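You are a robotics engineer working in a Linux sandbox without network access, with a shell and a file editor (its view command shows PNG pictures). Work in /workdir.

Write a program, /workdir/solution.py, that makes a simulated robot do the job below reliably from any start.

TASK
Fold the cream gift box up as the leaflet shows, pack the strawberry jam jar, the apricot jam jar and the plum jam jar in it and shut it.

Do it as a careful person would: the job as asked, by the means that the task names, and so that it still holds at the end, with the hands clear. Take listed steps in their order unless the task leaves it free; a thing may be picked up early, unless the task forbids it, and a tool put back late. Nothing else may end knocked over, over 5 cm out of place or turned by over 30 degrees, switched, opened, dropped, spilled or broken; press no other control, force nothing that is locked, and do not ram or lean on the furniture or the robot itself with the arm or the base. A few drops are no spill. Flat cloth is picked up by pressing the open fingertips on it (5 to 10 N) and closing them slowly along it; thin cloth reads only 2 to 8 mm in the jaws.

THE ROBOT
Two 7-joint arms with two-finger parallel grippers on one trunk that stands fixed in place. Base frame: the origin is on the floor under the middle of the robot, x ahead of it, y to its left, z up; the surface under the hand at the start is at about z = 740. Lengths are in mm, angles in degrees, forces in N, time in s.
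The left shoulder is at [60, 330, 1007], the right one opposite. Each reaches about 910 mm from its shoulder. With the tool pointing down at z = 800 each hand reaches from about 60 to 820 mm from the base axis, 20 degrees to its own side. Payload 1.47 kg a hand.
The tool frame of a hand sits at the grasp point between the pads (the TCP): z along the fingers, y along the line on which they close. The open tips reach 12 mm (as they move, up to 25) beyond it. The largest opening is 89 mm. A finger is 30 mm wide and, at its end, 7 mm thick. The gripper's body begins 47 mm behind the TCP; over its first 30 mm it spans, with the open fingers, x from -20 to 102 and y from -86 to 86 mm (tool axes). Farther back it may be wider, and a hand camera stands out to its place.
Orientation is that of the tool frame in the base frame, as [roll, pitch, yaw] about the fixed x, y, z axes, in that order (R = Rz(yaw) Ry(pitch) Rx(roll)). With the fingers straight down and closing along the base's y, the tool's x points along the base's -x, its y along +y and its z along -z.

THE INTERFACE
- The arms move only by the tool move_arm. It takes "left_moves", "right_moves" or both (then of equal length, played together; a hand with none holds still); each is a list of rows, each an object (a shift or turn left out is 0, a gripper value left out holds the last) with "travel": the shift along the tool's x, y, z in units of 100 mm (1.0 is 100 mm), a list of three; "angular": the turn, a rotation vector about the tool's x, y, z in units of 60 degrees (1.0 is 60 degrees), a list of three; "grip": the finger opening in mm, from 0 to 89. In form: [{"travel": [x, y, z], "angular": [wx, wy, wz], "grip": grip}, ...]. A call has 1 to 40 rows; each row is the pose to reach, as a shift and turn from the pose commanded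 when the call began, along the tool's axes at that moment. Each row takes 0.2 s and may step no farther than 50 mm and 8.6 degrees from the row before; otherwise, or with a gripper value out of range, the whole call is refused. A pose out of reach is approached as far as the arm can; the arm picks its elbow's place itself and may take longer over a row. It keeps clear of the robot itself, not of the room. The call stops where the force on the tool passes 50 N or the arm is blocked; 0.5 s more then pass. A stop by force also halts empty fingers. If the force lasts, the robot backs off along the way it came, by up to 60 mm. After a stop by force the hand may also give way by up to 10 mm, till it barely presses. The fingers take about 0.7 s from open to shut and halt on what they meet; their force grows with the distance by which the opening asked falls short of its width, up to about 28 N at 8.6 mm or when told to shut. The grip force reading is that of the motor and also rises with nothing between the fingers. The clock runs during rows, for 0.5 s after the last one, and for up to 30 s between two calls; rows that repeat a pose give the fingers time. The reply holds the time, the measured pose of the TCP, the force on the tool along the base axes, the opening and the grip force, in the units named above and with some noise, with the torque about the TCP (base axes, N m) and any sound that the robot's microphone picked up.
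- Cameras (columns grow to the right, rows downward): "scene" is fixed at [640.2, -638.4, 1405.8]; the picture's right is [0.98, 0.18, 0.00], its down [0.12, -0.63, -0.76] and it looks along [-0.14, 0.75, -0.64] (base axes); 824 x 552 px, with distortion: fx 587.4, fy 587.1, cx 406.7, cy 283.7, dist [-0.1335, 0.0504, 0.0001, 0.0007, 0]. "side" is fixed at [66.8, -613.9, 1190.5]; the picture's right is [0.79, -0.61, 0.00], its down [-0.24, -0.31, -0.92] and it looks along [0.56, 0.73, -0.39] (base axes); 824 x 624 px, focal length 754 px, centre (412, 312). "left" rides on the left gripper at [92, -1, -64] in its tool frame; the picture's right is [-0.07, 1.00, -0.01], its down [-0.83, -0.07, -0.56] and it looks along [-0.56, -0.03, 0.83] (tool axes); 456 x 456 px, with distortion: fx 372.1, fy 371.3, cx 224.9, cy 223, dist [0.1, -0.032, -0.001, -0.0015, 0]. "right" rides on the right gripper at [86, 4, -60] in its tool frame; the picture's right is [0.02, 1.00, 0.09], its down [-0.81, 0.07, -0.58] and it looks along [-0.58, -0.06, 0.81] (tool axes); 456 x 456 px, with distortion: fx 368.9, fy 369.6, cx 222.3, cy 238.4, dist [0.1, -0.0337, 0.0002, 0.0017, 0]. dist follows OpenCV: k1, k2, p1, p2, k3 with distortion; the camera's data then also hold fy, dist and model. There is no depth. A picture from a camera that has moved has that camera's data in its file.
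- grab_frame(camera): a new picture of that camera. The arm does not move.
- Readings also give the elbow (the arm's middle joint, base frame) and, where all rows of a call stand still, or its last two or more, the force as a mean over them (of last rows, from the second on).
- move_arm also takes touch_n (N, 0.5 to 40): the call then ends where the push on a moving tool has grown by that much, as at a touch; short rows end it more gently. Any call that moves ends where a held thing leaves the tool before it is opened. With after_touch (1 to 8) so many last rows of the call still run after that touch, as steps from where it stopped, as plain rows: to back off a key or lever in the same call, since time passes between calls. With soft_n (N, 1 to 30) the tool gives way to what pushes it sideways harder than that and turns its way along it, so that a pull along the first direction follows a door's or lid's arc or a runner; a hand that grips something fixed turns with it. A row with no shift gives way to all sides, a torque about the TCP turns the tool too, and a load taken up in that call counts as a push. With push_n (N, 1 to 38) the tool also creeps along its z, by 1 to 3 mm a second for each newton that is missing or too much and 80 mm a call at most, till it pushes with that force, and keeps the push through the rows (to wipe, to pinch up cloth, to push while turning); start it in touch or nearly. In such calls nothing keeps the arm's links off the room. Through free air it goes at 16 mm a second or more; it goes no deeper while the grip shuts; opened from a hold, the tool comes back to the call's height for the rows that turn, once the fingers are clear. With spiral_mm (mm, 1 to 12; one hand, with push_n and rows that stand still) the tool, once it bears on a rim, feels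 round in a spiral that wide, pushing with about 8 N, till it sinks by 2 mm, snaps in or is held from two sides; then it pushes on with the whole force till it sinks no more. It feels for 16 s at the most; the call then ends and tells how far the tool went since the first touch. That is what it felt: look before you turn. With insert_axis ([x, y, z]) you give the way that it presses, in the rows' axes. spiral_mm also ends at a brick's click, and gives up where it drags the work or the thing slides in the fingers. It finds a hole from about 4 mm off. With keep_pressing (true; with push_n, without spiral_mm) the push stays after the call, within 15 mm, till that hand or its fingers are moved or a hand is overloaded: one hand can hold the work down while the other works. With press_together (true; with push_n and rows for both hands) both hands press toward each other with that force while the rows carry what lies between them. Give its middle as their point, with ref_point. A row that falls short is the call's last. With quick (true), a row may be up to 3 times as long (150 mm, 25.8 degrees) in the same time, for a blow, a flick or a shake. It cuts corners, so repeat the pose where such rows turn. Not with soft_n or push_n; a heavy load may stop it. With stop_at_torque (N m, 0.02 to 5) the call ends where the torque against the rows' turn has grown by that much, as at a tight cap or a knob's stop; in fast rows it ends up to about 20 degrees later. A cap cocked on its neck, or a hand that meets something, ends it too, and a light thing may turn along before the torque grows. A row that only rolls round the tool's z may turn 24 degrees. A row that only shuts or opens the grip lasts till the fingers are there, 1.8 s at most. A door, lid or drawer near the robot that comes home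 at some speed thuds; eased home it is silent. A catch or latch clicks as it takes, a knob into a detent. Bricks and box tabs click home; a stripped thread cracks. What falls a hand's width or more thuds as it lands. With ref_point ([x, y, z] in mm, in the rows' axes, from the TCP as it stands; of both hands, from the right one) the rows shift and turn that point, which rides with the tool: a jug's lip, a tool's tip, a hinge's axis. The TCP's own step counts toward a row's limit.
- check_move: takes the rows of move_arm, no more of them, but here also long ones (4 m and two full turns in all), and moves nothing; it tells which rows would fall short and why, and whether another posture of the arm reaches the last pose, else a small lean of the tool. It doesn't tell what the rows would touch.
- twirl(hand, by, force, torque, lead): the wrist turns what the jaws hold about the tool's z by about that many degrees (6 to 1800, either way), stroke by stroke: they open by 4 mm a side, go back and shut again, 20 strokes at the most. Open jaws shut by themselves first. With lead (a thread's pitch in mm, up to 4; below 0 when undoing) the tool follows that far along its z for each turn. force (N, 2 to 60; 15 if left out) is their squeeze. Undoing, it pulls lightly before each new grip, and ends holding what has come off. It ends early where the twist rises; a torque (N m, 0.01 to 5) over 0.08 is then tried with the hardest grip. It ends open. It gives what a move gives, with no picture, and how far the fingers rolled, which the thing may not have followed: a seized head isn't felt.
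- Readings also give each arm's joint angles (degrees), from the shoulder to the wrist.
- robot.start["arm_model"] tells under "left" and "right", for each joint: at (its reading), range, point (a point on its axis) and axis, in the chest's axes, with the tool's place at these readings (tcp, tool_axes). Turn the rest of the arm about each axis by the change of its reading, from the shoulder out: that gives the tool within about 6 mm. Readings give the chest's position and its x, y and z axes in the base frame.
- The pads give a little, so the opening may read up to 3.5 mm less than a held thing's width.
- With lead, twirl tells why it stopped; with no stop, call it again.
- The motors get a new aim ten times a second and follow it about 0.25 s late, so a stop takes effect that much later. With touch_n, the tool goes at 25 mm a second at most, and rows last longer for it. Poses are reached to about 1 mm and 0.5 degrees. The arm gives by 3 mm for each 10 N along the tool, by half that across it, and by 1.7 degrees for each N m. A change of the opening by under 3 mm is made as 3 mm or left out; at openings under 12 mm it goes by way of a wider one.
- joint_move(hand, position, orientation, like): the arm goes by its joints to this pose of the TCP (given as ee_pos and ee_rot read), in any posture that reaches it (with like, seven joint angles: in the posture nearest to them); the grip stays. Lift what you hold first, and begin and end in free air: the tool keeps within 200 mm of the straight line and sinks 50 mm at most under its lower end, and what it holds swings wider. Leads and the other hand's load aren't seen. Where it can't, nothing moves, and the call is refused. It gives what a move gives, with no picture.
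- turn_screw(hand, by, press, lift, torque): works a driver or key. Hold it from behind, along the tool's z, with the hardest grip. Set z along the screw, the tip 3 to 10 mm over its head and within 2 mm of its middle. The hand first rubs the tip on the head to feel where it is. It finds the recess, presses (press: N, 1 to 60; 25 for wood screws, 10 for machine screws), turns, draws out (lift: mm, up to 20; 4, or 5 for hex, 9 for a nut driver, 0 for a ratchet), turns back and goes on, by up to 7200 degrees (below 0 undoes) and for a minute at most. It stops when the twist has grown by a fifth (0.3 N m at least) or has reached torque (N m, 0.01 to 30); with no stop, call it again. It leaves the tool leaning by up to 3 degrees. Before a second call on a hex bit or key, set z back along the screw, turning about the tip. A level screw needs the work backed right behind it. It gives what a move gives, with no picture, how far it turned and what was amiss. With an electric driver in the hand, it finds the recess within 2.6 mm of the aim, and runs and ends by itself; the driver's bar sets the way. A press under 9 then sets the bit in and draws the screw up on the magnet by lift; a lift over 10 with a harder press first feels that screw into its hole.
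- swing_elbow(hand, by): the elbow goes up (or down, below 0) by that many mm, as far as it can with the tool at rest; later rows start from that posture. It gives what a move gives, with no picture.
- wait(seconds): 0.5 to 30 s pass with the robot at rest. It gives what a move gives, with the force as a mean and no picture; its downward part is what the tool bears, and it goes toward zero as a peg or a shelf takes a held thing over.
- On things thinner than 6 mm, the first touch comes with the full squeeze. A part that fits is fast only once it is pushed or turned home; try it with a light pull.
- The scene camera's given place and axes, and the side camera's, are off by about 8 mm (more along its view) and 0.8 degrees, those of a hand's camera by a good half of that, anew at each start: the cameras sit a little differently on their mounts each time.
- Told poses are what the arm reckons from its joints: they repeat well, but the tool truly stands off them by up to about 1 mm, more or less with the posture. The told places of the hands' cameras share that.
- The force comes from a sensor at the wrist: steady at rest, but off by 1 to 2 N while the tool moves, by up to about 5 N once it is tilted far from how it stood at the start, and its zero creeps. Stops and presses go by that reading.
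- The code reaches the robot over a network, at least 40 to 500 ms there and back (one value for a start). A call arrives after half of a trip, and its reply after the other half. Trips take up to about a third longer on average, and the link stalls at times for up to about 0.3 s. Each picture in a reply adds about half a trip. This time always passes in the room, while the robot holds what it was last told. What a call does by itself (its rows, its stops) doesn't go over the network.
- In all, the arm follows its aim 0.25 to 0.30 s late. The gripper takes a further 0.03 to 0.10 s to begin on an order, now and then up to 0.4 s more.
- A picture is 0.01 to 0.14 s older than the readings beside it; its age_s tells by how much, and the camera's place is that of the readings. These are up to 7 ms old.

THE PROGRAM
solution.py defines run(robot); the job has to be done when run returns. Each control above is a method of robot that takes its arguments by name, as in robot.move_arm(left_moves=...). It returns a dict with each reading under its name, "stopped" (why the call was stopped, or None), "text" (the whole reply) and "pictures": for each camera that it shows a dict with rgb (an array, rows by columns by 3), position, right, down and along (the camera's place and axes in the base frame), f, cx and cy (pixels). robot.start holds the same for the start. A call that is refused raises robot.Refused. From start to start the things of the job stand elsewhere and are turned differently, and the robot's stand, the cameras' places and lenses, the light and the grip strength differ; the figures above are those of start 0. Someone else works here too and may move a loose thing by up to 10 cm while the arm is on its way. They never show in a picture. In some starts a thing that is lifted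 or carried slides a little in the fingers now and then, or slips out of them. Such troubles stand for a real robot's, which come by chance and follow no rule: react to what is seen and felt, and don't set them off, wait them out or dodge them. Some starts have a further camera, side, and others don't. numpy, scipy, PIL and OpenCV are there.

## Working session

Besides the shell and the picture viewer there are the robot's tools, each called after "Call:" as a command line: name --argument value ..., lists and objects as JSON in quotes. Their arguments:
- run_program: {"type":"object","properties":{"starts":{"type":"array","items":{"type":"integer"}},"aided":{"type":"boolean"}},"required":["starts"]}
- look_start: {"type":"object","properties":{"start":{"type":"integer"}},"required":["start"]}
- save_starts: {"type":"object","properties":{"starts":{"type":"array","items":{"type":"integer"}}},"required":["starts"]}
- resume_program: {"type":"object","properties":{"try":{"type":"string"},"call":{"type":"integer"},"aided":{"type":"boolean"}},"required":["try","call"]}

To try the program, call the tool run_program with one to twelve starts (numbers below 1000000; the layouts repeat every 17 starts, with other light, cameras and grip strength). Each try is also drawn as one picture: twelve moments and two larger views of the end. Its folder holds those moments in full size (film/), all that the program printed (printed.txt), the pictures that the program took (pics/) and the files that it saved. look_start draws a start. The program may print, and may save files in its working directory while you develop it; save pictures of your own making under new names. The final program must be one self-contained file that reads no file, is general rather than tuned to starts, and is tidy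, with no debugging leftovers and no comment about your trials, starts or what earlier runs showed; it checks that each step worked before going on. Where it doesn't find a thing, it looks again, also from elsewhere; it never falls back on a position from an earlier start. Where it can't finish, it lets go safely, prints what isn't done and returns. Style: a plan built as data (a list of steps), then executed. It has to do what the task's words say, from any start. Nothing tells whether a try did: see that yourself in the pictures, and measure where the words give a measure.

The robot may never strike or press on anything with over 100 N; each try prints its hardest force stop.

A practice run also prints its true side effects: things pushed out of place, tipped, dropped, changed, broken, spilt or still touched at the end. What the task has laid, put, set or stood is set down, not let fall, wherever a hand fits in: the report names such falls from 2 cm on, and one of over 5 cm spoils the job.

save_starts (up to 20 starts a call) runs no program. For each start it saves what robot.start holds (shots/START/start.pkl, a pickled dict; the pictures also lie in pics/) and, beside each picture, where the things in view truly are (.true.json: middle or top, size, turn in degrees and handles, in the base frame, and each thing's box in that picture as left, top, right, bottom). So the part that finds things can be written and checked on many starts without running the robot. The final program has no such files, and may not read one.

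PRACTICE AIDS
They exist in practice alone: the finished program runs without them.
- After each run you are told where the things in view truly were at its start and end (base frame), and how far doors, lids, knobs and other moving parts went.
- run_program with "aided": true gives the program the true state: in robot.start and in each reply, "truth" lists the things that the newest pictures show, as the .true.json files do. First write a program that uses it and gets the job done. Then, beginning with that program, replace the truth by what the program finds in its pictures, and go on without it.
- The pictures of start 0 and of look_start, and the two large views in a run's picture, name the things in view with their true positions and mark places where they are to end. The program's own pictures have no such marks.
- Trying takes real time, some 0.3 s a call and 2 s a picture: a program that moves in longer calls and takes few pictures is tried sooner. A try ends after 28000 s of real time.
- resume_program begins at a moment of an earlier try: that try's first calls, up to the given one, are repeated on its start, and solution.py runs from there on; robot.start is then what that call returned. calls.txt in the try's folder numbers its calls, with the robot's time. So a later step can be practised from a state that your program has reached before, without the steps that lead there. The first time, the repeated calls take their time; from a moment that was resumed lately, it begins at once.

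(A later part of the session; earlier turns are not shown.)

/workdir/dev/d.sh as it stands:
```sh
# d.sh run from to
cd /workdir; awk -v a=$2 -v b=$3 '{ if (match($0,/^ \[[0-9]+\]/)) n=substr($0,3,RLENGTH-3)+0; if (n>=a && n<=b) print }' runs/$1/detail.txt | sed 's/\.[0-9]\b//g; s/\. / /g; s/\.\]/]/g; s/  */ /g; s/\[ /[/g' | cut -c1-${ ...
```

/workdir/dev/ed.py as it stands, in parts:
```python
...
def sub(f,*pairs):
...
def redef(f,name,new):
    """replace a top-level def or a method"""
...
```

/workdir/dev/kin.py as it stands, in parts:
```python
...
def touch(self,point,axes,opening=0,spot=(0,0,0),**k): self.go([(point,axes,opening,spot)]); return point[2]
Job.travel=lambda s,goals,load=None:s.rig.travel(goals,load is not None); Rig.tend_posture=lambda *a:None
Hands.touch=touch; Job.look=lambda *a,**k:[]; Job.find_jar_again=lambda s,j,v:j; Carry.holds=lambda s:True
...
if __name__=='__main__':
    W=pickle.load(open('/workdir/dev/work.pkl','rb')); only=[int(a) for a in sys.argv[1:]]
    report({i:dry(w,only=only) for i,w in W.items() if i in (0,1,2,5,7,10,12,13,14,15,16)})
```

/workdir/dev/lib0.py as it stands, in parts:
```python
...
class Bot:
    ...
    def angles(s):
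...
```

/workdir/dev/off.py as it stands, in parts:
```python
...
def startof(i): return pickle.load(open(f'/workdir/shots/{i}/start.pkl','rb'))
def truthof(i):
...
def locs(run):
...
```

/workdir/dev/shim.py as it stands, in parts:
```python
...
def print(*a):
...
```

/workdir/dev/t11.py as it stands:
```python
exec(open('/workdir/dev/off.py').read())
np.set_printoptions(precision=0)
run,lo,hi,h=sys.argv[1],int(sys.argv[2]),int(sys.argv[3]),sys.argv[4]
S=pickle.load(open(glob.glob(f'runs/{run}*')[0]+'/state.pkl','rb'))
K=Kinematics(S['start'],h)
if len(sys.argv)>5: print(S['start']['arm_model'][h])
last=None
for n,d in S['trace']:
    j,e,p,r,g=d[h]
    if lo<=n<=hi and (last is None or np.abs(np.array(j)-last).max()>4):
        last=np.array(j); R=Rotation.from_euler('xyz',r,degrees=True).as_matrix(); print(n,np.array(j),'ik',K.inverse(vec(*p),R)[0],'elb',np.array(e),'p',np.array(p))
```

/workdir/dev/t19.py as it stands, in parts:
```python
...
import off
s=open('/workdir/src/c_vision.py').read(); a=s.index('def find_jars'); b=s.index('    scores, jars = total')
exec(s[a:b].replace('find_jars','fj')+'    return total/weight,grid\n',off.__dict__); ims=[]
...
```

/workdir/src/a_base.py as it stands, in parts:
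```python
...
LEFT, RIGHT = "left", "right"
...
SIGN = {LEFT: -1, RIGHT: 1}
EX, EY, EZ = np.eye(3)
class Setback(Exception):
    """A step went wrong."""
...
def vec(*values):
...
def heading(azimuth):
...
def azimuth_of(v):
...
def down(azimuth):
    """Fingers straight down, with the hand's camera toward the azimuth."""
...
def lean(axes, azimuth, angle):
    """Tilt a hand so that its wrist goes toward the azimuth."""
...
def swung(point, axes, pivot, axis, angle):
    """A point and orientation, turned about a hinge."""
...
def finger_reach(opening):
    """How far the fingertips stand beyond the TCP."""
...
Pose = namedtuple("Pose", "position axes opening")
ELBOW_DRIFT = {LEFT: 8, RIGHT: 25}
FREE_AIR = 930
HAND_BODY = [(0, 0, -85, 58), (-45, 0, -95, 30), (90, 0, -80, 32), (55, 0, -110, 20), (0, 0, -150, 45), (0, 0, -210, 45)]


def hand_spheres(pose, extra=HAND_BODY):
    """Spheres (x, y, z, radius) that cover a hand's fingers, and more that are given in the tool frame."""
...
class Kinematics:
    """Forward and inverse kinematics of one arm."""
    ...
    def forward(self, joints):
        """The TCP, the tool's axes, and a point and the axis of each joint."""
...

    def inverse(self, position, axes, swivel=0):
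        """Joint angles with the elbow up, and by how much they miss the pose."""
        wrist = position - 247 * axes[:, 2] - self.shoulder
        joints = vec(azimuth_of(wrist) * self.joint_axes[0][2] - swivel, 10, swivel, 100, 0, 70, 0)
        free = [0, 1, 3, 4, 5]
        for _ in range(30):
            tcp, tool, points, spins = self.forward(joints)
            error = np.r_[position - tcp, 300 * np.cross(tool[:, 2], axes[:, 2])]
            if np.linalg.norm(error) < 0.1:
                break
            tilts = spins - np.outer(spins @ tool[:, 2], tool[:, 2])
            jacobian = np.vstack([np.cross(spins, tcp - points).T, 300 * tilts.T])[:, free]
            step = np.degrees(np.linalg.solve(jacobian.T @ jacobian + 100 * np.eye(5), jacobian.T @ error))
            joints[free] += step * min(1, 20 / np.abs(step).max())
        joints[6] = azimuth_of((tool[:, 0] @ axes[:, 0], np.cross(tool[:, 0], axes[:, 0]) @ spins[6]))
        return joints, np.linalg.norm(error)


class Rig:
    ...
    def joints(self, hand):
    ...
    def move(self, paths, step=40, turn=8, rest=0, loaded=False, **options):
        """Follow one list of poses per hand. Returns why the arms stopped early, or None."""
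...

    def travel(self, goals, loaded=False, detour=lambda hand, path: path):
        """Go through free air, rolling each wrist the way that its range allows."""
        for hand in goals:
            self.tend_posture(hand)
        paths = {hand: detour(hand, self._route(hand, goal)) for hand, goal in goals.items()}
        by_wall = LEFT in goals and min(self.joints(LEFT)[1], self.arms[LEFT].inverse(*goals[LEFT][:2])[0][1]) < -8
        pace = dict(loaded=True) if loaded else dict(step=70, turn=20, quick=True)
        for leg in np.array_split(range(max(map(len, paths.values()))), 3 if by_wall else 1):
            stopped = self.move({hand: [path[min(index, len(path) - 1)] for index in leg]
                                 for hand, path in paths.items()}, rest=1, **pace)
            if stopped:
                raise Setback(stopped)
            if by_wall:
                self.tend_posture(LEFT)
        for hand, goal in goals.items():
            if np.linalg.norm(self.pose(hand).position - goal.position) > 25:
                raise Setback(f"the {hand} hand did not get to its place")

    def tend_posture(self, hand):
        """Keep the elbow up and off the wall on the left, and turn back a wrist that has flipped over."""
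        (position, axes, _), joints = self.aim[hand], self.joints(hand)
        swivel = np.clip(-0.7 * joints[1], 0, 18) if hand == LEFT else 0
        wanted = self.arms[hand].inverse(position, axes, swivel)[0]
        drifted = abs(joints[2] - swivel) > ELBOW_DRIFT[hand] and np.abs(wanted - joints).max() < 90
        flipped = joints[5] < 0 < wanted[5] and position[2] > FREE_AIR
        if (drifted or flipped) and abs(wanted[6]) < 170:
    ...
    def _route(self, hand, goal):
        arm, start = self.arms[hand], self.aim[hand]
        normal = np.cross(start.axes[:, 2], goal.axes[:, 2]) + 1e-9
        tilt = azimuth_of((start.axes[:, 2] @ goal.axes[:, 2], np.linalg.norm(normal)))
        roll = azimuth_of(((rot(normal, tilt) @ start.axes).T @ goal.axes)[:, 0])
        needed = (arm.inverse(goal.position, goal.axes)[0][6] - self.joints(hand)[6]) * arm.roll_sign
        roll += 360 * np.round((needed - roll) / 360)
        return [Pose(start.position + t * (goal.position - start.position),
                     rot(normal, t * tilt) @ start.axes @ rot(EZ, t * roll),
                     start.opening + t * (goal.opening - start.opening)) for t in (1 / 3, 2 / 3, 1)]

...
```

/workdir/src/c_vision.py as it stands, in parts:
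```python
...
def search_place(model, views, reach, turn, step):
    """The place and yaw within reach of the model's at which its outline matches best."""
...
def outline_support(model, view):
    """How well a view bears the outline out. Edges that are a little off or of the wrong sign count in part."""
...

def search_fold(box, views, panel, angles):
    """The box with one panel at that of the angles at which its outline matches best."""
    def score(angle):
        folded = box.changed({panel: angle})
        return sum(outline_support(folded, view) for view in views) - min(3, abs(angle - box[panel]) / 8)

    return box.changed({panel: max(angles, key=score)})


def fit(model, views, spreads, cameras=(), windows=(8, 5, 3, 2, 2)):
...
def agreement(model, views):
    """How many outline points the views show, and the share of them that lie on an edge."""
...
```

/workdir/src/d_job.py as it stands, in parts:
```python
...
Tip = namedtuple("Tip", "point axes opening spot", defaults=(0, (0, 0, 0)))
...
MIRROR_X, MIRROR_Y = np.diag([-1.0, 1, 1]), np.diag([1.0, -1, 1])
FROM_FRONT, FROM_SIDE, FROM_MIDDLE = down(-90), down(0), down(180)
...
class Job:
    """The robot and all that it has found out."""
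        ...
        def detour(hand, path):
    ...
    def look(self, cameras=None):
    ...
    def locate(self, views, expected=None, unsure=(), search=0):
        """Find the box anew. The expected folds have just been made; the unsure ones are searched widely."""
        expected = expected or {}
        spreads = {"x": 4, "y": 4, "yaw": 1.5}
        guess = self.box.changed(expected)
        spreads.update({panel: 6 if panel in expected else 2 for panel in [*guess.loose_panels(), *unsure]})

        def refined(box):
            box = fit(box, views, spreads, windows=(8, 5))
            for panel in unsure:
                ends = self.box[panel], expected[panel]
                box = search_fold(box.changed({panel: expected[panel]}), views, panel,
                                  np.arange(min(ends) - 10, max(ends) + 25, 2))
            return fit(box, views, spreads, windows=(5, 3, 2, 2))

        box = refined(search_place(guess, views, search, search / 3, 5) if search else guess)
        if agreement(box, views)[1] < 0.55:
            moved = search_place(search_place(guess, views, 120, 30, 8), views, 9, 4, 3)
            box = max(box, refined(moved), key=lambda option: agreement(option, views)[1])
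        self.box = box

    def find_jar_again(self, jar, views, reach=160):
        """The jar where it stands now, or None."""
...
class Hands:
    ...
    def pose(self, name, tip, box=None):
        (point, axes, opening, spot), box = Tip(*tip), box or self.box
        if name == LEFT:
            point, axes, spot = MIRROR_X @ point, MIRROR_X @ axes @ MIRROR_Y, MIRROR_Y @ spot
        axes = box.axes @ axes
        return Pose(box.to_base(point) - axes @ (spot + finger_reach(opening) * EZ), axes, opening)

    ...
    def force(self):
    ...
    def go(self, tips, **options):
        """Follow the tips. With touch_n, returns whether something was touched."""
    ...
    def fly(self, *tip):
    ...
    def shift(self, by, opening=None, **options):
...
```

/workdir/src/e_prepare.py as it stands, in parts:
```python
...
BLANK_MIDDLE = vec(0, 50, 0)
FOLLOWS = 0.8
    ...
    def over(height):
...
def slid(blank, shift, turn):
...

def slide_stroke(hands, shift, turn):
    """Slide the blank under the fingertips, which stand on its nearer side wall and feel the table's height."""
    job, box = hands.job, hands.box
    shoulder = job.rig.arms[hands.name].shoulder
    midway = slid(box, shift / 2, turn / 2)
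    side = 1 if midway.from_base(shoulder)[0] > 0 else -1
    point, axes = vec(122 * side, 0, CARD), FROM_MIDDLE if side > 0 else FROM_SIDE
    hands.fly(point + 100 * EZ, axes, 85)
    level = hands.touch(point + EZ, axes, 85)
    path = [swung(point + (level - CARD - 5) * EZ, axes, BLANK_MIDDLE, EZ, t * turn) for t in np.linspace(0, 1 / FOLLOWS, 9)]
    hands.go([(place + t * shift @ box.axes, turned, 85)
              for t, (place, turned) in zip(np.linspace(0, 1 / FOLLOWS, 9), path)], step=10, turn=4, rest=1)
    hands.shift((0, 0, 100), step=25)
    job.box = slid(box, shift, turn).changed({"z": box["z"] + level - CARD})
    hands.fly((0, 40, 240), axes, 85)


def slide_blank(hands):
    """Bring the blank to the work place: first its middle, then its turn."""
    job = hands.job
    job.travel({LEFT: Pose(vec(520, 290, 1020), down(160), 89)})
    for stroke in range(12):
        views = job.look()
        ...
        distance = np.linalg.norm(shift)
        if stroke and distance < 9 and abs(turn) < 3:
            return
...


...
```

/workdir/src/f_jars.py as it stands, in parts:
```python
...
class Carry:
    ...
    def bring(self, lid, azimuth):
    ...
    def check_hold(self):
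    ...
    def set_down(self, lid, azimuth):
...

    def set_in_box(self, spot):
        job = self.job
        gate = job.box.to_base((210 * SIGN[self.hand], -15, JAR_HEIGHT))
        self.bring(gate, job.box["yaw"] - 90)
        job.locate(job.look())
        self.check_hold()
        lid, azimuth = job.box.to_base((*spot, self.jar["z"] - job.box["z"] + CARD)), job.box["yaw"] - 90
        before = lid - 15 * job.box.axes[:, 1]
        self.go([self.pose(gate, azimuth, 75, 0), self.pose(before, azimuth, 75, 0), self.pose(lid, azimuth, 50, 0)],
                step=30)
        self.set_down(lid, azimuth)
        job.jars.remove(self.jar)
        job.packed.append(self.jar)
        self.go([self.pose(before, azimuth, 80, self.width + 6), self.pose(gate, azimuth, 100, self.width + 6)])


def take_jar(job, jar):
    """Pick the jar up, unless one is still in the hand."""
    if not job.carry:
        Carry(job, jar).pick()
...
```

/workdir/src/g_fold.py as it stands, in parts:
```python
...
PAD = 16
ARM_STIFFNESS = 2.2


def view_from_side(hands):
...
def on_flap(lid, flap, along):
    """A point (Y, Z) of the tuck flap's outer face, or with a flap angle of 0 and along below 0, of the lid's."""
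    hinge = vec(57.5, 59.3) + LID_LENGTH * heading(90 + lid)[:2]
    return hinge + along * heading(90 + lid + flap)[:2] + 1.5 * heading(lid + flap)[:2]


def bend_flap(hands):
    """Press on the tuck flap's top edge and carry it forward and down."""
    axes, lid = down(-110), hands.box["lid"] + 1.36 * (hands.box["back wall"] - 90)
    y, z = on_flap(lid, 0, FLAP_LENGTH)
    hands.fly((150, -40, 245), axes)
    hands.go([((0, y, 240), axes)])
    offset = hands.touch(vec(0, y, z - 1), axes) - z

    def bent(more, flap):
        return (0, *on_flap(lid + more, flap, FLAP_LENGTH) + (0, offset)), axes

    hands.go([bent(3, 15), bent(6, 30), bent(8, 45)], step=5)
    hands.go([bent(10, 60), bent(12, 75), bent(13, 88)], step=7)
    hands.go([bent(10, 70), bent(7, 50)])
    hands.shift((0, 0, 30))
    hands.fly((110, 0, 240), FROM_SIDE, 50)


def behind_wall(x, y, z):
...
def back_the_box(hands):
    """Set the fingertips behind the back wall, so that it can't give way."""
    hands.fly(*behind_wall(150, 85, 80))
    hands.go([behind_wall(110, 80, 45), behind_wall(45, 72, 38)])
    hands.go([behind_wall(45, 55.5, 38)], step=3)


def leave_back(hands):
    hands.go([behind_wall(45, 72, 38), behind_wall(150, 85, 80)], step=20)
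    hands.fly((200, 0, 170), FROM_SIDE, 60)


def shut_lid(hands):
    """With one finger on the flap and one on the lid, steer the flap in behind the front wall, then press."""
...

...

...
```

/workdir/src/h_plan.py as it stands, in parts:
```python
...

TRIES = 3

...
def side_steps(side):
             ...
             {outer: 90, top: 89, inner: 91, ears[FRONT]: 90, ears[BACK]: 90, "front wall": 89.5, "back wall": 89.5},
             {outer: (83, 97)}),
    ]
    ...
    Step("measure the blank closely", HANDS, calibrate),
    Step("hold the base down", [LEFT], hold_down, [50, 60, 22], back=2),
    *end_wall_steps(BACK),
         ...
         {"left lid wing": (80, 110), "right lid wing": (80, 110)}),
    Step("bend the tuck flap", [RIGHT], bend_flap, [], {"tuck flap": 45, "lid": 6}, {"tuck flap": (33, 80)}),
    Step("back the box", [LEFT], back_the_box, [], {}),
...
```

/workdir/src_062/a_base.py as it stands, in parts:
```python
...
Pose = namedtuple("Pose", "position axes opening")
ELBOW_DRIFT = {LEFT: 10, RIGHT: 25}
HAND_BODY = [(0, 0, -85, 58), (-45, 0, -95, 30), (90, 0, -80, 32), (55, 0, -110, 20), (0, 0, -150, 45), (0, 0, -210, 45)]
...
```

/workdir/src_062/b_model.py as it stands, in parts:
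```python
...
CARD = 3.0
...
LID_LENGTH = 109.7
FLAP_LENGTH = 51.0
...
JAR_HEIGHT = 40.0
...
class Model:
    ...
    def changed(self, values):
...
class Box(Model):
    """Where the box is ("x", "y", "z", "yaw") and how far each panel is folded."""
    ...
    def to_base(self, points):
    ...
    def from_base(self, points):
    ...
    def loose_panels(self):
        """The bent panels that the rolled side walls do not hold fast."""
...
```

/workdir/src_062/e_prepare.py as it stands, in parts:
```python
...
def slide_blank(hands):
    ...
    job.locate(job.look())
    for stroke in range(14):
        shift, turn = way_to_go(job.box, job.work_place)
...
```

```bash
cd /workdir && python3 - <<'E'
import sys; sys.path.insert(0,'/workdir/dev')
from ed import *
redef('a_base','travel','''
    def travel(self, goals, loaded=False, detour=lambda hand, path: path):
        """Go through free air, rolling each wrist the way that its range allows."""
        for hand in goals:
            self.tend_posture(hand, self.aim[hand])
        paths = {hand: detour(hand, self._route(hand, goal)) for hand, goal in goals.items()}
        by_wall = LEFT in goals and max(self.swivel(LEFT, self.aim[LEFT]), self.swivel(LEFT, goals[LEFT])) > 8
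        pace = dict(loaded=True) if loaded else dict(step=70, turn=20, quick=True)
        for indices in np.array_split(range(max(map(len, paths.values()))), 3 if by_wall else 1):
            leg = {hand: [path[min(index, len(path) - 1)] for index in indices] for hand, path in paths.items()}
            if by_wall:
                self.tend_posture(LEFT, leg[LEFT][-1])
            stopped = self.move(leg, rest=1, **pace)
            if stopped:
                raise Setback(stopped)
        for hand, goal in goals.items():
            if np.linalg.norm(self.pose(hand).position - goal.position) > 25:
                raise Setback(f"the {hand} hand did not get to its place")

    def swivel(self, hand, pose):
        """The roll of the upper arm that keeps the left elbow off the wall beside it."""
        if hand == RIGHT:
            return 0
        return np.clip(-1.1 * self.arms[hand].inverse(pose.position, pose.axes)[1], -8, 26)
''')
redef('a_base','tend_posture','''
    def tend_posture(self, hand, coming):
        """With the tool at rest, set the elbow for the coming pose and turn back a wrist that has flipped over."""
        (position, axes, _), joints, swivel = self.aim[hand], self.joints(hand), self.swivel(hand, coming)
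        wanted = self.arms[hand].inverse(position, axes, swivel)
        drifted = abs(joints[2] - swivel) > ELBOW_DRIFT[hand] and np.abs(wanted - joints).max() < 70
        flipped = joints[5] < 0 < wanted[5] and position[2] > FREE_AIR
        if (drifted or flipped) and abs(wanted[6]) < 172:
            try:
                self.reply = self.robot.joint_move(
                    hand=hand, position=position.tolist(), like=wanted.tolist(),
                    orientation=Rotation.from_matrix(axes).as_euler("xyz", degrees=True).tolist())
            except self.robot.Refused:
                pass
''')
sub('a_base','"""Joint angles with the elbow up, and by how much they miss the pose."""','"""Joint angles with the elbow up and the upper arm rolled by the swivel."""',
'return joints, np.linalg.norm(error)','return joints','goal.axes)[0][6]','goal.axes)[6]','{LEFT: 8, RIGHT: 25}','{LEFT: 10, RIGHT: 25}')
redef('f_jars','set_in_box','''
    def set_in_box(self, spot):
        """Bring the jar low over the table to the box's side, see where the box is and lift the jar over the wall."""
        job, side = self.job, SIGN[self.hand]
        gate, turned_in = job.box.to_base((210 * side, -5, JAR_HEIGHT)), job.box["yaw"] - 90 - 40 * side
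        self.bring(gate, turned_in)
        job.locate(job.look())
        self.check_hold()
        lid, azimuth = job.box.to_base((*spot, self.jar["z"] - job.box["z"] + CARD)), job.box["yaw"] - 90
        wall, before = job.box.to_base((125 * side, -12, JAR_HEIGHT)), lid - 15 * job.box.axes[:, 1]
        self.go([self.pose(gate, turned_in, 45, 0), self.pose(wall, azimuth - 10 * side, 76, 0),
                 self.pose(before, azimuth, 73, 0), self.pose(lid, azimuth, 50, 0)], step=30)
        self.set_down(lid, azimuth)
        job.jars.remove(self.jar)
        job.packed.append(self.jar)
        opening, away = self.width + 6, job.box.to_base((170 * side, -12, JAR_HEIGHT))
        self.go([self.pose(before, azimuth, 60, opening)])
        job.travel({self.hand: self.pose(away, azimuth - 25 * side, 75, opening)})
''')
redef('g_fold','bend_flap','''
def bend_flap(hands):
    """Press on the tuck flap's edge, always toward the lid's hinge, and carry it forward and down."""
    def on_edge(flap, away):
        edge = on_flap(min(flap / 5, 12), flap, FLAP_LENGTH)
        slant = azimuth_of(edge - LID_HINGE)
        return vec(0, *edge + away * heading(slant)[:2]), lean(down(-110), -90, 0.8 * (slant - 90))

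    start = hands.box["tuck flap"] if hands.box["tuck flap"] > 15 else 0
    hands.fly((150, -40, 245), down(-110))
    hands.go([on_edge(start, 20)])
    offset = hands.touch(*on_edge(start, -1)) - on_edge(start, 0)[0][2]
    hands.go([on_edge(flap, offset) for flap in np.linspace(start, 104, 8)[1:]], step=5, rest=1)
    hands.go([on_edge(flap, offset) for flap in (90, 75, 60)] + [on_edge(55, 15)])
    hands.shift((0, 0, 30))
    hands.fly((110, 0, 240), FROM_SIDE, 50)
''')
sub('g_fold','hinge = vec(57.5, 59.3) + LID_LENGTH','hinge = LID_HINGE + LID_LENGTH','ARM_STIFFNESS = 2.2\n','ARM_STIFFNESS = 2.2\nLID_HINGE = vec(57.5, 59.3)\n',
'''    hands.fly(*behind_wall(150, 85, 80))
    hands.go([behind_wall(110, 80, 45), behind_wall(45, 72, 38)])''','''    hands.fly(*behind_wall(115, 88, 70))
    hands.go([behind_wall(90, 80, 45), behind_wall(45, 72, 38)])''','behind_wall(150, 85, 80)], step=20)','behind_wall(115, 88, 70)], step=20)')
redef('g_fold','shut_lid','''
def tuck_in(hands):
    """With one finger on the flap and one on the lid, steer the flap in behind the front wall."""
    def steering(lid, flap, more=0):
        front = on_flap(lid, flap, 34)
        span = on_flap(lid, 0, -34) - heading(lid)[:2] - front
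        tilt, opening = (azimuth_of(span), np.linalg.norm(span)) if azimuth_of(span) > 0 else (0, min(span[0], 50))
        return Tip(vec(LID_PRESS_X, front[0] + more, front[1]), lean(FROM_MIDDLE, -90, tilt), opening,
                   (0, -opening / 2, 0))

    first = steering(7, 56)
    hands.fly(*first._replace(point=first.point + 35 * EZ))
    unloaded, give = hands.force()[1], 0
    hands.go([first, steering(23, 62), steering(38, 68)], step=8)
    for lid, flap in ((47, 80), (52, 95), (55, 107), (60, 112), (65, 113), (70, 111), (74, 104)):
        hands.go([steering(lid, flap, give)], step=5, rest=2)
        give = np.clip(1.6 * (unloaded - hands.force()[1]) / ARM_STIFFNESS, 0, 7)


def shut_lid(hands):
    def pressing(lid, tilt):
        return (LID_PRESS_X, *on_flap(lid, 0, -34)), lean(FROM_MIDDLE, -90, tilt), 48, (0, 24, 0)

    if hands.box["lid"] < 72:
        tuck_in(hands)
    else:
        hands.fly(*pressing(55, 20))
    for lid, tilt in ((76, 20), (80, 6), (86, -5), (91.5, -8)):
        hands.go([pressing(lid, tilt)], step=4, rest=1)
    hands.shift((0, 0, 40), step=10, rest=3)
    hands.shift((0, 0, 90))
    hands.fly((110, -70, 150), down(-100), 60)
''')
sub('g_fold','LID_HINGE = vec(57.5, 59.3)\n','LID_HINGE = vec(57.5, 59.3)\nLID_PRESS_X = -35\n')
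sub('h_plan','[50, 60, 22]','[50, 72, 26]','{outer: (83, 97)}','{outer: (78, 112)}','TRIES = 3','TRIES = 4','{"tuck flap": 45, "lid": 6}, {"tuck flap": (33, 80)}','{"tuck flap": 55, "lid": 6}, {"tuck flap": (38, 90)}')
sub('d_job','ends = self.box[panel], expected[panel]','ends = self.box[panel], expected[panel], expected[panel] / 2',
'''        self.box = box

''','''        self.box = box.changed({panel: expected[panel] for panel in unsure
                                if panel not in guess.loose_panels() and box[panel] > expected[panel] - 12})

''')
redef('c_vision','search_fold','''
def search_fold(box, views, panel, angles):
    """The box with one panel at that of the angles at which it matches best. A lid's flap may have sprung back."""
    def score(folded):
        return sum(outline_support(folded, view) for view in views) - min(3, abs(folded[panel] - box[panel]) / 8)

    variants = [{}] + [{"tuck flap": angle} for angle in (42, 49, 56, 63) if panel == "lid"]
    return max((box.changed({panel: angle, **variant}) for angle in angles for variant in variants), key=score)
''')
redef('e_prepare','slide_stroke','''
def slide_stroke(hands, shift, turn):
    """Slide the blank under the fingertips. They stand on its nearer side, or at last on that with farther to go."""
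    job, box, goal = hands.job, hands.box, slid(hands.box, shift, turn)
    side = np.sign(slid(box, shift / 2, turn / 2).from_base(job.rig.arms[hands.name].shoulder)[0])
    point, axes = vec(122 * side, 0, CARD), FROM_MIDDLE if side > 0 else FROM_SIDE
    if np.linalg.norm(shift) < 30 and abs(turn) < 12:
        point = max(point, MIRROR_X @ point, key=lambda spot: np.linalg.norm(goal.to_base(spot) - box.to_base(spot)))
    hands.fly(point + 100 * EZ, axes, 85)
    level = hands.touch(point + EZ, axes, 85)
    shares = np.linspace(0, 1 / FOLLOWS, 9)
    path = [swung(point + (level - CARD - 5) * EZ, axes, BLANK_MIDDLE, EZ, share * turn) for share in shares]
    hands.go([(place + share * shift @ box.axes, turned, 85) for share, (place, turned) in zip(shares, path)],
             step=10, turn=4, rest=1)
    hands.shift((0, 0, 100), step=25)
    job.box = goal.changed({"z": box["z"] + level - CARD})
    hands.fly((0, 40, 240), axes, 85)
''')
sub('e_prepare','for stroke in range(12):','for stroke in range(14):','distance < 9 and abs(turn) < 3:','distance < 8 + stroke / 2 and abs(turn) < 2.5 + stroke / 6:')
E
sed -i 's/\.inverse(\([^)]*\))\[0\]/.inverse(\1)/g' dev/kin.py dev/off.py dev/t11.py dev/k5.py; cat dev/t11.py | grep inverse; grep inverse dev/kin.py | cut -c1-200; cd dev; python3 kin.py 32 33 34 35; cat > t22.py <<'E'
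from off import *
for l in locs(sys.argv[1]):
    if not any(a in l['step'] for a in sys.argv[2:]) or not l['unsure']: continue
    job=Job.__new__(Job); job.box=Box(l['prior']); V=l['V'](); t0=time.time(); job.locate(V,l['expected'],l['unsure']); T=l['truth'] or {}
    print(l['run'][4:],*[f"{job.box[k]:.0f}/{l['got'][k]:.0f}({T.get(k,-1):.0f})" for k in l['unsure']],end=' | ')
print(time.time()-t0)
E
python3 t22.py 06[23] shut away
```

```text
        last=np.array(j); R=Rotation.from_euler('xyz',r,degrees=True).as_matrix(); print(n,np.array(j),'ik',K.inverse(vec(*p),R)[0],'elb',np.array(e),'p',np.array(p))
            p,R=vec(500,-SIGN[h]*200,1060),down(SIGN[h]*-90); s.P[h]=(p,R,89); s.j[h]=s.K[h].inverse(p,R); s.B[h]=balls(s.K[h].forward(s.j[h])[2],p,R,89)
            sim.j[h]=sim.K[h].inverse(*sim.P[h][:2]); job.rig.reply=sim.rep()
33 l back_the_box  far:739@10,696@15
35 l leave_back  far:738@10,697@15
start2 90/86(90) | start2 91/88(90) | start4 115/86(89) | start4 91/91(89) | start1 95/95(89) | start1 93/93(89) | start13 88/88(91) | start13 87/93(91) | start3 91/91(89) | start3 91/90(89) | start5 54/54(49) | start5 52/54(49) | start5 52/54(49) | start5 57/53(52) | start5 55/57(52) | start5 55/58(52) | start5 58/54(53) | start5 56/59(53) | start6 93/93(90) | start6 93/93(90) | start7 56/55(51) | start7 55/56(51) | start7 55/56(51) | start7 57/57(53) | start7 57/57(53) | start7 57/85(53) | start7 58/87(53) | start7 57/91(53) | start8 104/88(89) | start8 114/90(89) | 2.57539963722229
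```

```bash
cd /workdir && python3 - <<'E'
import sys; sys.path.insert(0,'/workdir/dev')
from ed import *
sub('d_job','np.arange(min(ends) - 10, max(ends) + 25, 2))','np.arange(min(ends) - 10, 92 if panel == "lid" else max(ends) + 25, 2))')
E
sed -i 's/K.inverse(vec(\*p),R)\[0\]/K.inverse(vec(*p),R)/' dev/t11.py; grep -h "^\(29\|32\) " runs/063_start[57]/log.txt; python3 dev/mk.py resume=063_start7:504
```

```text
29 [508] t=809 pack the third jar
32 [579] t=909 bend the tuck flap
29 [504] t=811 pack the third jar
32 [568] t=900 bend the tuck flap
resume /workdir/runs/063_start7 call 504 step 29
```

Call:
resume_program --try "runs/063_start7" --call 504 --aided true

```text
start 7: the program ran to its end; ended at 994 s after 122 calls; force stops 0; side effects: none; picture: runs/064_start7/film.png
truly, at the start (base frame, mm): cream gift box middle [569.0, 92.0, 744.0], turned -162.0 degrees; strawberry jam jar middle [521.0, 297.0, 762.0], turned 81.0 degrees; cream gift box inside top [570.0, 89.0, 746.0], turned -162.0 degrees; apricot jam jar middle [462.0, 267.0, 762.0], turned -169.0 degrees; plum jam jar middle [683.0, 302.0, 762.0], turned -32.0 degrees; cream gift box right back ear middle [486.0, -23.0, 744.0], turned to 0.0 degrees (shut 90.0, open 0.0); cream gift box right outer wall middle [452.0, 54.0, 744.0], turned to -0.0 degrees (shut 90.0, open 0.0); cream gift box right wall top middle [421.0, 44.0, 744.0], turned to 0.0 degrees (shut 90.0, open 0.0); cream gift box right inner wall middle [391.0, 34.0, 744.0], turned to 0.0 degrees (shut 90.0, open 0.0); cream gift box right lid wing middle [523.0, -102.0, 744.0], turned to 0.0 degrees (shut 90.0, open 0.0); cream gift box back wall middle [595.0, 11.0, 744.0], turned to -0.0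 degrees (shut 90.0, open 0.0); cream gift box right front ear middle [433.0, 137.0, 744.0], turned to -0.0 degrees (shut 90.0, open 0.0); cream gift box lid middle [621.0, -69.0, 744.0], turned to -0.0 degrees (shut 90.0, open 0.0); cream gift box front wall middle [542.0, 173.0, 744.0], turned to 0.0 degrees (shut 90.0, open 0.0); cream gift box tuck flap middle [646.0, -145.0, 744.0], turned to -0.0 degrees (shut 90.0, open 0.0); cream gift box left back ear middle [704.0, 48.0, 744.0], turned to 0.0 degrees (shut 90.0, open 0.0)
truly, at the end (base frame, mm): cream gift box middle [435.0, 47.0, 744.0], turned -92.0 degrees; cream gift box right wall top middle [432.0, -44.0, 802.0], turned to 91.1 degrees (shut 90.0, open 0.0); cream gift box right front ear middle [400.0, -43.0, 773.0], turned to 89.5 degrees (shut 90.0, open 0.0); cream gift box right lid wing middle [433.0, -35.0, 780.0], turned to 90.5 degrees (shut 90.0, open 0.0); cream gift box right outer wall middle [432.0, -47.0, 774.0], turned to 89.5 degrees (shut 90.0, open 0.0); cream gift box right inner wall middle [433.0, -40.0, 774.0], turned to 88.2 degrees (shut 90.0, open 0.0); cream gift box lid middle [435.0, 47.0, 801.0], turned to 90.3 degrees (shut 90.0, open 0.0); cream gift box left wall top middle [437.0, 137.0, 802.0], turned to 91.1 degrees (shut 90.0, open 0.0); cream gift box tuck flap middle [381.0, 48.0, 774.0], turned to 89.3 degrees (shut 90.0, open 0.0); cream gift box front wall middle [378.0, 48.0, 773.0], turned to 89.1 degrees (shut 90.0, open 0.0); cream gift box left outer wall middle [437.0, 140.0, 774.0], turned to 89.5 degrees (shut 90.0, open 0.0); cream gift box left lid wing middle [437.0, 129.0, 780.0], turned to 89.4 degrees (shut 90.0, open 0.0); cream gift box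 left inner wall middle [437.0, 133.0, 774.0], turned to 88.2 degrees (shut 90.0, open 0.0); cream gift box back wall middle [491.0, 45.0, 774.0], turned to 91.2 degrees (shut 90.0, open 0.0); mixer handle middle [458.0, -293.0, 760.0], turned -31.0 degrees; new cartridge middle [576.0, -338.0, 782.0], turned -82.0 degrees
truly, parts that move: cream gift box right back ear turns from 90 (shut) to 0 (open) degrees: 0 at the start, -78.8 to 155.9 on the way, 89.5 at the end; cream gift box right outer wall turns from 90 (shut) to 0 (open) degrees: -0 at the start, -0.4 to 90.5 on the way, 89.5 at the end; cream gift box right wall top turns from 90 (shut) to 0 (open) degrees: 0 at the start, 0 to 99.2 on the way, 91.1 at the end; cream gift box right inner wall turns from 90 (shut) to 0 (open) degrees: 0 at the start, 0 to 109.2 on the way, 88.2 at the end; cream gift box right lid wing turns from 90 (shut) to 0 (open) degrees: 0 at the start, -1.7 to 172 on the way, 90.5 at the end; cream gift box back wall turns from 90 (shut) to 0 (open) degrees: -0 at the start, -0.2 to 163.3 on the way, 91.2 at the end; cream gift box right front ear turns from 90 (shut) to 0 (open) degrees: -0 at the start, -76.7 to 160.1 on the way, 89.5 at the end; cream gift box lid turns from 90 (shut) to 0 (open) degrees: -0 at the start, -1.6 to 90.3 on the way, 90.3 at the end
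```

```bash
cd /workdir && python3 dev/sm.py 064; python3 dev/el.py 064; grep "^32" runs/064_start7/log.txt; sh dev/d.sh 064_start7 578 616 400 | sed -E 's/ (lbe|lfe|liw|low|lwt|rbe|rfe|riw|row|rwt|llw|rlw|fw)=[-0-9]+//g; s/\| l \[[^]]*\] F\[[^]]*\] g[0-9]* //'| grep -v "JM\|\*l" | cut -c1-100
```

```text
== 064_start7
34 [593] t=938 shut the lid
 loc 288 0.46 err[-0.8 0.2 0.5 0.3] l=93(90) tf=63(89)
35 [615] t=975 take the hands away
 loc 285 0.50 err[-0.3 -0.4 0.5 -0.1] l=93(90) tf=62(89)
The box is folded, packed and shut.
END
  elbow 0
32 [571] t=903 bend the tuck flap
 [578] 922 |*r [1 -17 232] F[0 0 -0] g0 l=2 tf=52 @441,47,742/-92/0
 [579] 926 |*r [110 -0 240] F[0 0 -0] g49 l=2 tf=52 @441,47,742/-92/0
 [580] 927 | r [110 -0 240] F[-0 -0 -0] g49 l=2 tf=52 @441,47,742/-92/0
 loc 691 0.74 err[-0 -0 0 -0] tf=51(52)
33 [584] t=927 back the box
 [585] 931 | r [110 -0 240] F[-0 -0 -0] g49 l=2 tf=52 @441,47,742/-92/0
 [589] 938 | r [110 -0 240] F[-0 0 -0] g49 bw=90 l=2 tf=52 @440,47,742/-91/0
 loc 574 0.74 err[-0 -0 0 -0] 
34 [593] t=938 shut the lid
 [594] 943 |*r [-34 31 220] F[-0 0 -0] g34 bw=90 l=2 tf=52 @439,47,742/-91/0
 [595] 947 |*r [-34 -18 138] F[0 0 1] g50 bw=91 l=31 tf=78 @439,47,742/-91/0
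 [596] 949 |*r [-34 -26 116] F[1 -0 4] g49 bw=91 l=44 tf=83 @439,47,742/-91/0
 [597] 951 |*r [-35 -26 103] F[-1 -1 2] g47 bw=91 l=50 tf=93 @440,47,742/-92/0
 [598] 953 |*r [-35 -24 97] F[-0 -2 2] g41 bw=91 l=53 tf=108 @440,47,742/-92/0
 [599] 954 |*r [-34 -25 89] F[-0 -2 2] g40 bw=91 l=59 tf=113 @441,47,742/-92/0
 [600] 956 |*r [-34 -27 82] F[0 -3 1] g40 bw=91 l=63 tf=113 @441,47,742/-92/0
 [601] 958 |*r [-35 -29 74] F[-0 -2 1] g40 bw=91 l=68 tf=113 @441,47,742/-92/0
 [602] 959 |*r [-34 -30 71] F[0 -1 4] g44 bw=91 l=70 tf=111 @441,47,742/-92/0
 [603] 960 |*r [-33 -38 70] F[1 1 1] g47 bw=91 l=73 tf=101 @435,46,742/-91/0
 [604] 962 |*r [-34 -40 72] F[1 -0 2] g47 bw=91 l=77 tf=100 @435,47,742/-91/0
 [605] 963 |*r [-34 -42 69] F[0 0 2] g46 bw=91 l=83 tf=96 @435,47,742/-91/0
 [606] 965 |*r [-34 -42 63 ] F[-1 -0 1] g46 bw=91 l=90 tf=89 @435,47,742/-91/0
 [607] 967 |*r [-34 -42 101] F[0 0 -0] g46 bw=91 l=90 tf=89 @435,47,742/-91/0
 [608] 968 |*r [-33 -42 191] F[-0 0 -0] g46 bw=91 l=90 tf=89 @435,47,742/-91/0
 [609] 970 | r [-35 -42 192] F[-0 0 -0] g46 bw=91 l=90 tf=89 @435,47,742/-91/0
 [610] 973 |*r [110 -69 150] F[-0 -0 0 ] g59 bw=91 l=90 tf=89 @435,47,742/-91/0
 [611] 975 | r [110 -69 150] F[-0 0 -0 ] g59 bw=91 l=90 tf=89 @435,47,742/-91/0
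 loc 288 0.46 err[-0 0 0 0] l=93(90) tf=63(89)
35 [615] t=975 take the hands away
```

```bash
cd /workdir && python3 - <<'E'
import sys; sys.path.insert(0,'/workdir/dev')
from ed import *
sub('c_vision','''    variants = [{}] + [{"tuck flap": angle} for angle in (42, 49, 56, 63) if panel == "lid"]
    return max((box.changed({panel: angle, **variant}) for angle in angles for variant in variants), key=score)
''','''    options = [{panel: angle} for angle in angles]
    if panel == "lid":
        options += [{panel: angle, "tuck flap": flap} for angle in angles[angles < 66] for flap in (44, 51, 58, 65)]
    return max(map(box.changed, options), key=score)
''')
sub('d_job','''            moved = search_place(search_place(guess, views, 120, 30, 8), views, 9, 4, 3)
            box = max(box, refined(moved), key=lambda option: agreement(option, views)[1])
''','''            moved = refined(search_place(search_place(guess, views, 120, 30, 8), views, 9, 4, 3))
            if agreement(moved, views)[1] > agreement(box, views)[1] + 0.08:
                box = moved
''')
sub('g_fold','''    hands.go([behind_wall(45, 72, 38), behind_wall(115, 88, 70)], step=20)
''','''    hands.shift((0, 17, 0), step=10)
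    hands.shift((70, 16, 40))
''')
E
cat dev/t9.py dev/t12.py
```

```text
from off import *
class J: pass
def build(i):
    V,M=startviews(i); TT=truthof(i); T=truebox(TT); st=startof(i)
    for c in M: aim_camera(T,V,c)
    b=fit(T,V,dict(x=.1,y=.1,z=.03,yaw=.3),list(M),(14,10,8,5,3,2,2,2))
    jars=[Jar(dict(x=t['centre'][0],y=t['centre'][1],z=t['foot_top_z'][1],width=t['size'][0])) for n,t in TT.items() if 'jar' in n and 'goal' not in n]
    j=J(); j.box=b; j.jars=jars; j.packed=[]; j.table=Table(V,b,jars); j.rig=Rig(FakeRobot(st),st); return j
if __name__=='__main__':
  ims=[]; s=.3; px=lambda p:(int((650-p[1])*s),int((1100-p[0])*s))
  for i in [int(a) for a in sys.argv[1:]] or range(17):
    j=build(i+17 if i in (0,) else i); j.work_place=w=choose_work_place(j)
    Y,X=np.meshgrid(np.arange(650,-750,-1/s),np.arange(1100,150,-1/s)); P=np.stack([X,Y,X*0],-1)
    im=np.zeros(X.shape+(3,),np.uint8); im[j.table.clearance(P)>0]=60; im[(j.table.clearance(P)>0)&(j.table.depth(P)>0)]=(60,90,120)
    for p in j.box.to_base(CUT_POINT): cv2.circle(im,px(p),0,(160,160,160))
    for p in w.to_base(CUT_POINT): cv2.circle(im,px(p),0,(255,255,255))
    for p,r in zip(w.to_base(ROOM),ROOM[:,2]): cv2.circle(im,px(p),int(r*s),(0,120,0))
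    for q in j.jars: cv2.circle(im,px(q.origin),6,(0,0,255),-1)
    for k in range(5):
        sp=room_to_spare(j,np.array([q.origin for q in j.jars]))
        if sp.min()>25: break
        c=Carry(j,j.jars[sp.argmin()]); p=parking_place(j,c.jar,c.hand); o=c.jar.origin
        cv2.line(im,px(o),px(p),(0,255,255)); cv2.circle(im,px(p),6,(0,255,255))
        for e in (o,p): cv2.line(im,px(e),px(e+90*heading(c.best_azimuth(e))),(255,100,0))
        c.update(c.jar.changed(dict(x=p[0],y=p[1])))
    print(i,pose4(w),k,*[np.linalg.norm(w.to_base(WRISTS[h])-j.rig.arms[h].shoulder,axis=1).round() for h in HANDS],round((ROOM[:,2]-j.table.clearance(w.to_base(ROOM))).max()),round(j.table.depth(w.to_base(FOOTING)).min()))
    cv2.putText(im,str(i),(5,20),0,.6,(0,255,255),2); ims.append(im)
  montage(ims,3)
from t9 import *
W={}; JJ={}
for i in range(17):
    j=build(i+17 if i in (0,8) else i); W[i]=pose4(choose_work_place(j)); JJ[i]=dict(table=j.table.__dict__,box=j.box.state,jars=[q.state for q in j.jars]); print(i,W[i].round(),round(azimuth_of(j.table.normal)),j.table.edge)
pickle.dump(W,open('/workdir/dev/work.pkl','wb')); pickle.dump(JJ,open('/workdir/dev/lay.pkl','wb'))
```

```bash
cd /workdir/dev && python3 t9.py 10 15 2
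```

```text
Traceback (most recent call last):
  File "/workdir/dev/t9.py", line 22, in <module>
    c=Carry(j,j.jars[sp.argmin()]); p=parking_place(j,c.jar,c.hand); o=c.jar.origin
  File "all", line 1157, in __init__
AttributeError: 'J' object has no attribute 'nearer_hand'
```

View /workdir/dev/v/out.png

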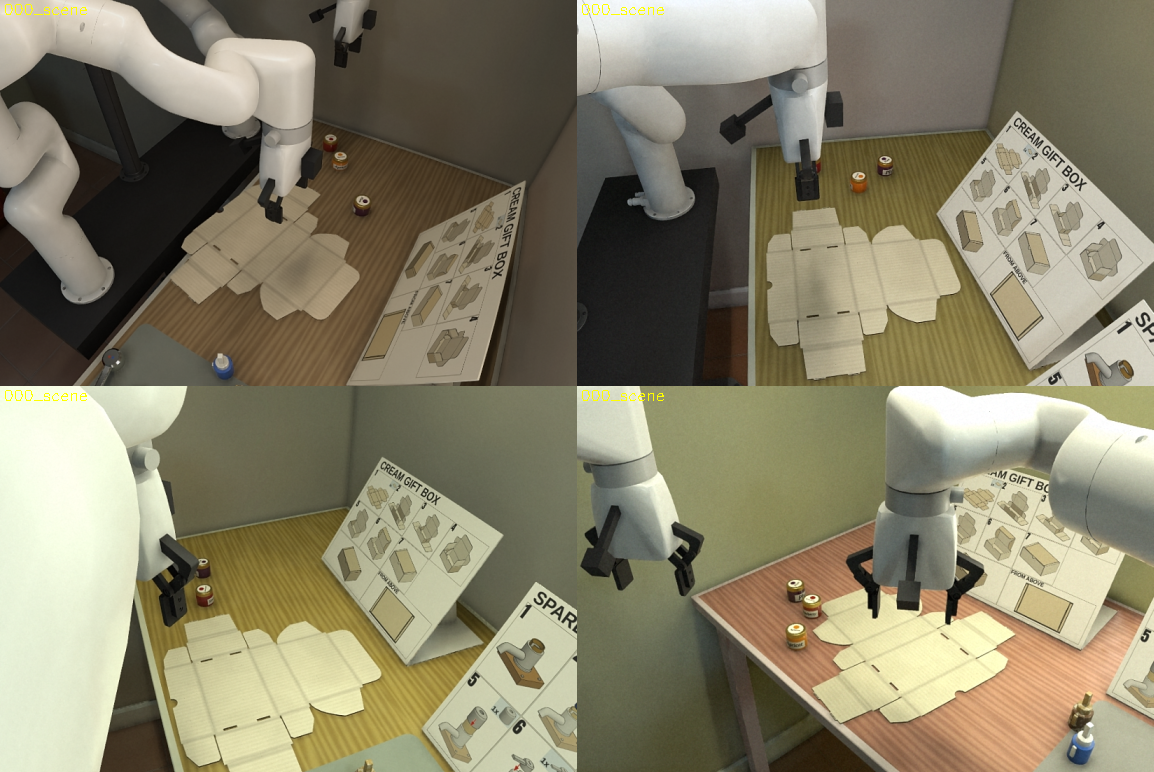

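```bash
cd /workdir/dev && sed -i 's/^class J: pass/class J: nearer_hand=Job.nearer_hand; rolled=()/' t9.py && python3 t9.py 10 15 2
```

```text
10 [ 607.5  -142.5   738.17 -106.  ] 4 [687. 632. 776. 787. 724. 542.] [755. 723. 596. 719. 361.] 26 1
15 [ 562.5  -242.5   747.83 -102.  ] 4 [706. 667. 747. 761. 716. 510.] [710. 715. 602. 660. 384.] 15 3
2 [487.5  -67.5  738.17 -94.  ] 2 [527. 489. 579. 593. 541. 342.] [678. 653. 529. 645. 297.] 2 12
```

View /workdir/dev/v/out.png

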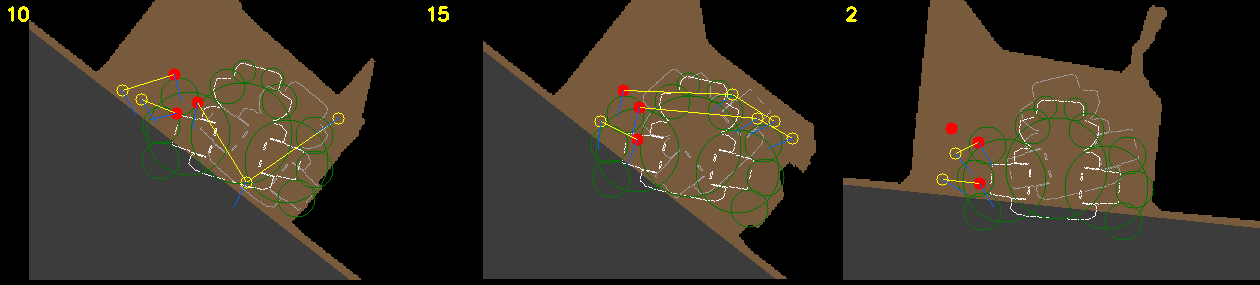

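```bash
cd /workdir && python3 - <<'E'
import sys; sys.path.insert(0,'/workdir/dev')
from ed import *
sub('a_base','''    def inverse(self, position, axes, swivel=0):''','''    def stretch(self, position, axes):
        """How far the wrist's centre is from the shoulder, for a pose near the end of the arm's reach."""
        offset = position - WRIST_TO_TCP * axes[:, 2] - self.shoulder
        along = offset @ axes[:, 2]
        return np.hypot(along, np.linalg.norm(offset - along * axes[:, 2]) - WRIST_OFFSET)

    def reaching(self, pose, pivot):
        """The pose, leaned about the pivot toward the shoulder as far as the arm's length requires."""
        axis = np.cross(pose.axes[:, 2], pivot - self.shoulder)
        for angle in np.arange(0, 25, 0.5):
            position, axes = swung(pose.position, pose.axes, pivot, axis, angle)
            if self.stretch(position, axes) < FULL_STRETCH:
                break
        return Pose(position, axes, pose.opening)

    def inverse(self, position, axes, swivel=0):''','wrist = position - 247 * axes','wrist = position - WRIST_TO_TCP * axes',
'FREE_AIR = 930\n','FREE_AIR = 930\nWRIST_TO_TCP = 247\nWRIST_OFFSET = 76\nFULL_STRETCH = 630\n')
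sub('d_job','''        axes = box.axes @ axes
        return Pose(box.to_base(point) - axes @ (spot + finger_reach(opening) * EZ), axes, opening)''','''        point, axes = box.to_base(point), box.axes @ axes
        return self.rig.arms[name].reaching(Pose(point - axes @ (spot + finger_reach(opening) * EZ), axes, opening), point)''')
E
cd dev; python3 - <<'E'
from kin import *
K=Kinematics(startof(0),LEFT); j=vec(0,30,0,60,0,60,0); tcp,R,p,a=K.forward(j); print((p-tcp)@R, K.shoulder,p[1],p[2])
for ln in (20,25,30,35,40):
    t=''
    for off in (20,35,50,70):
        for d in range(700,950,2):
            ax=lean(down(180+off),180+off,ln); P=vec(60+d,330,740+27)-20*ax[:,2]
            if K.stretch(P,ax)>630: break
        j=K.inverse(P,ax); t+=f' | {d} J4 {j[3]:.0f} J6 {j[5]:.0f} J7 {j[6]:.0f}'
    print(ln,t)
E
sed -i 's/far=630/far=640/' kin.py; python3 kin.py; python3 - <<'E'
from off import *
for i in range(34):
    d=[min(np.hypot(t['centre'][0]-60,t['centre'][1]-s) for s in (330,-330)) for n,t in truthof(i).items() if 'jam jar' in n]
    if max(d)>660: print(i,np.round(d),end='; ')
E
```

```text
[[-691.    0. -250.]
 [-691.    0. -250.]
 [-438.    0. -396.]
 [-412.    0. -351.]
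 [ -76.    0. -247.]
 [ -76.    0. -247.]
 [  -0.    0. -150.]] [  60.  330. 1007.] [  60.  330. 1007.] [ 207.  330. 1261.]
20  | 788 J4 50 J6 45 J7 -152 | 778 J4 49 J6 50 J7 -133 | 760 J4 50 J6 54 J7 -115 | 732 J4 50 J6 62 J7 -94
25  | 806 J4 49 J6 40 J7 -149 | 792 J4 49 J6 46 J7 -128 | 772 J4 49 J6 52 J7 -111 | 738 J4 49 J6 63 J7 -90
30  | 822 J4 49 J6 35 J7 -145 | 806 J4 49 J6 42 J7 -123 | 782 J4 49 J6 51 J7 -106 | 742 J4 48 J6 63 J7 -86
35  | 834 J4 50 J6 30 J7 -139 | 818 J4 48 J6 39 J7 -117 | 792 J4 47 J6 50 J7 -101 | 744 J4 48 J6 64 J7 -82
40  | 846 J4 49 J6 25 J7 -132 | 828 J4 47 J6 37 J7 -110 | 798 J4 48 J6 49 J7 -95 | 746 J4 48 J6 65 J7 -78
8 r raise_wall  j7:176@10,174@15,171@14
11 r crease_front_wall  j6:11@15 j7:174@15
17 l raise_side  j7:175@15
23 r bend_side  j7:176@15
25 r roll_side  j7:172@15
26 l leave_side_wall  j7:180@15,177@0,176@2,171@1
26 r leave_side_wall  j7:178@16,178@12,177@14,177@1,174@7+2
30 l bend_wings  j7:173@15
30 r bend_wings  j7:173@12,172@14
35 l leave_back  far:656@10,647@15
10 [771. 715. 833.]; 14 [542. 715. 505.]; 15 [726. 629. 797.]; 27 [771. 715. 833.]; 31 [542. 715. 505.]; 32 [726. 629. 797.]; 
```

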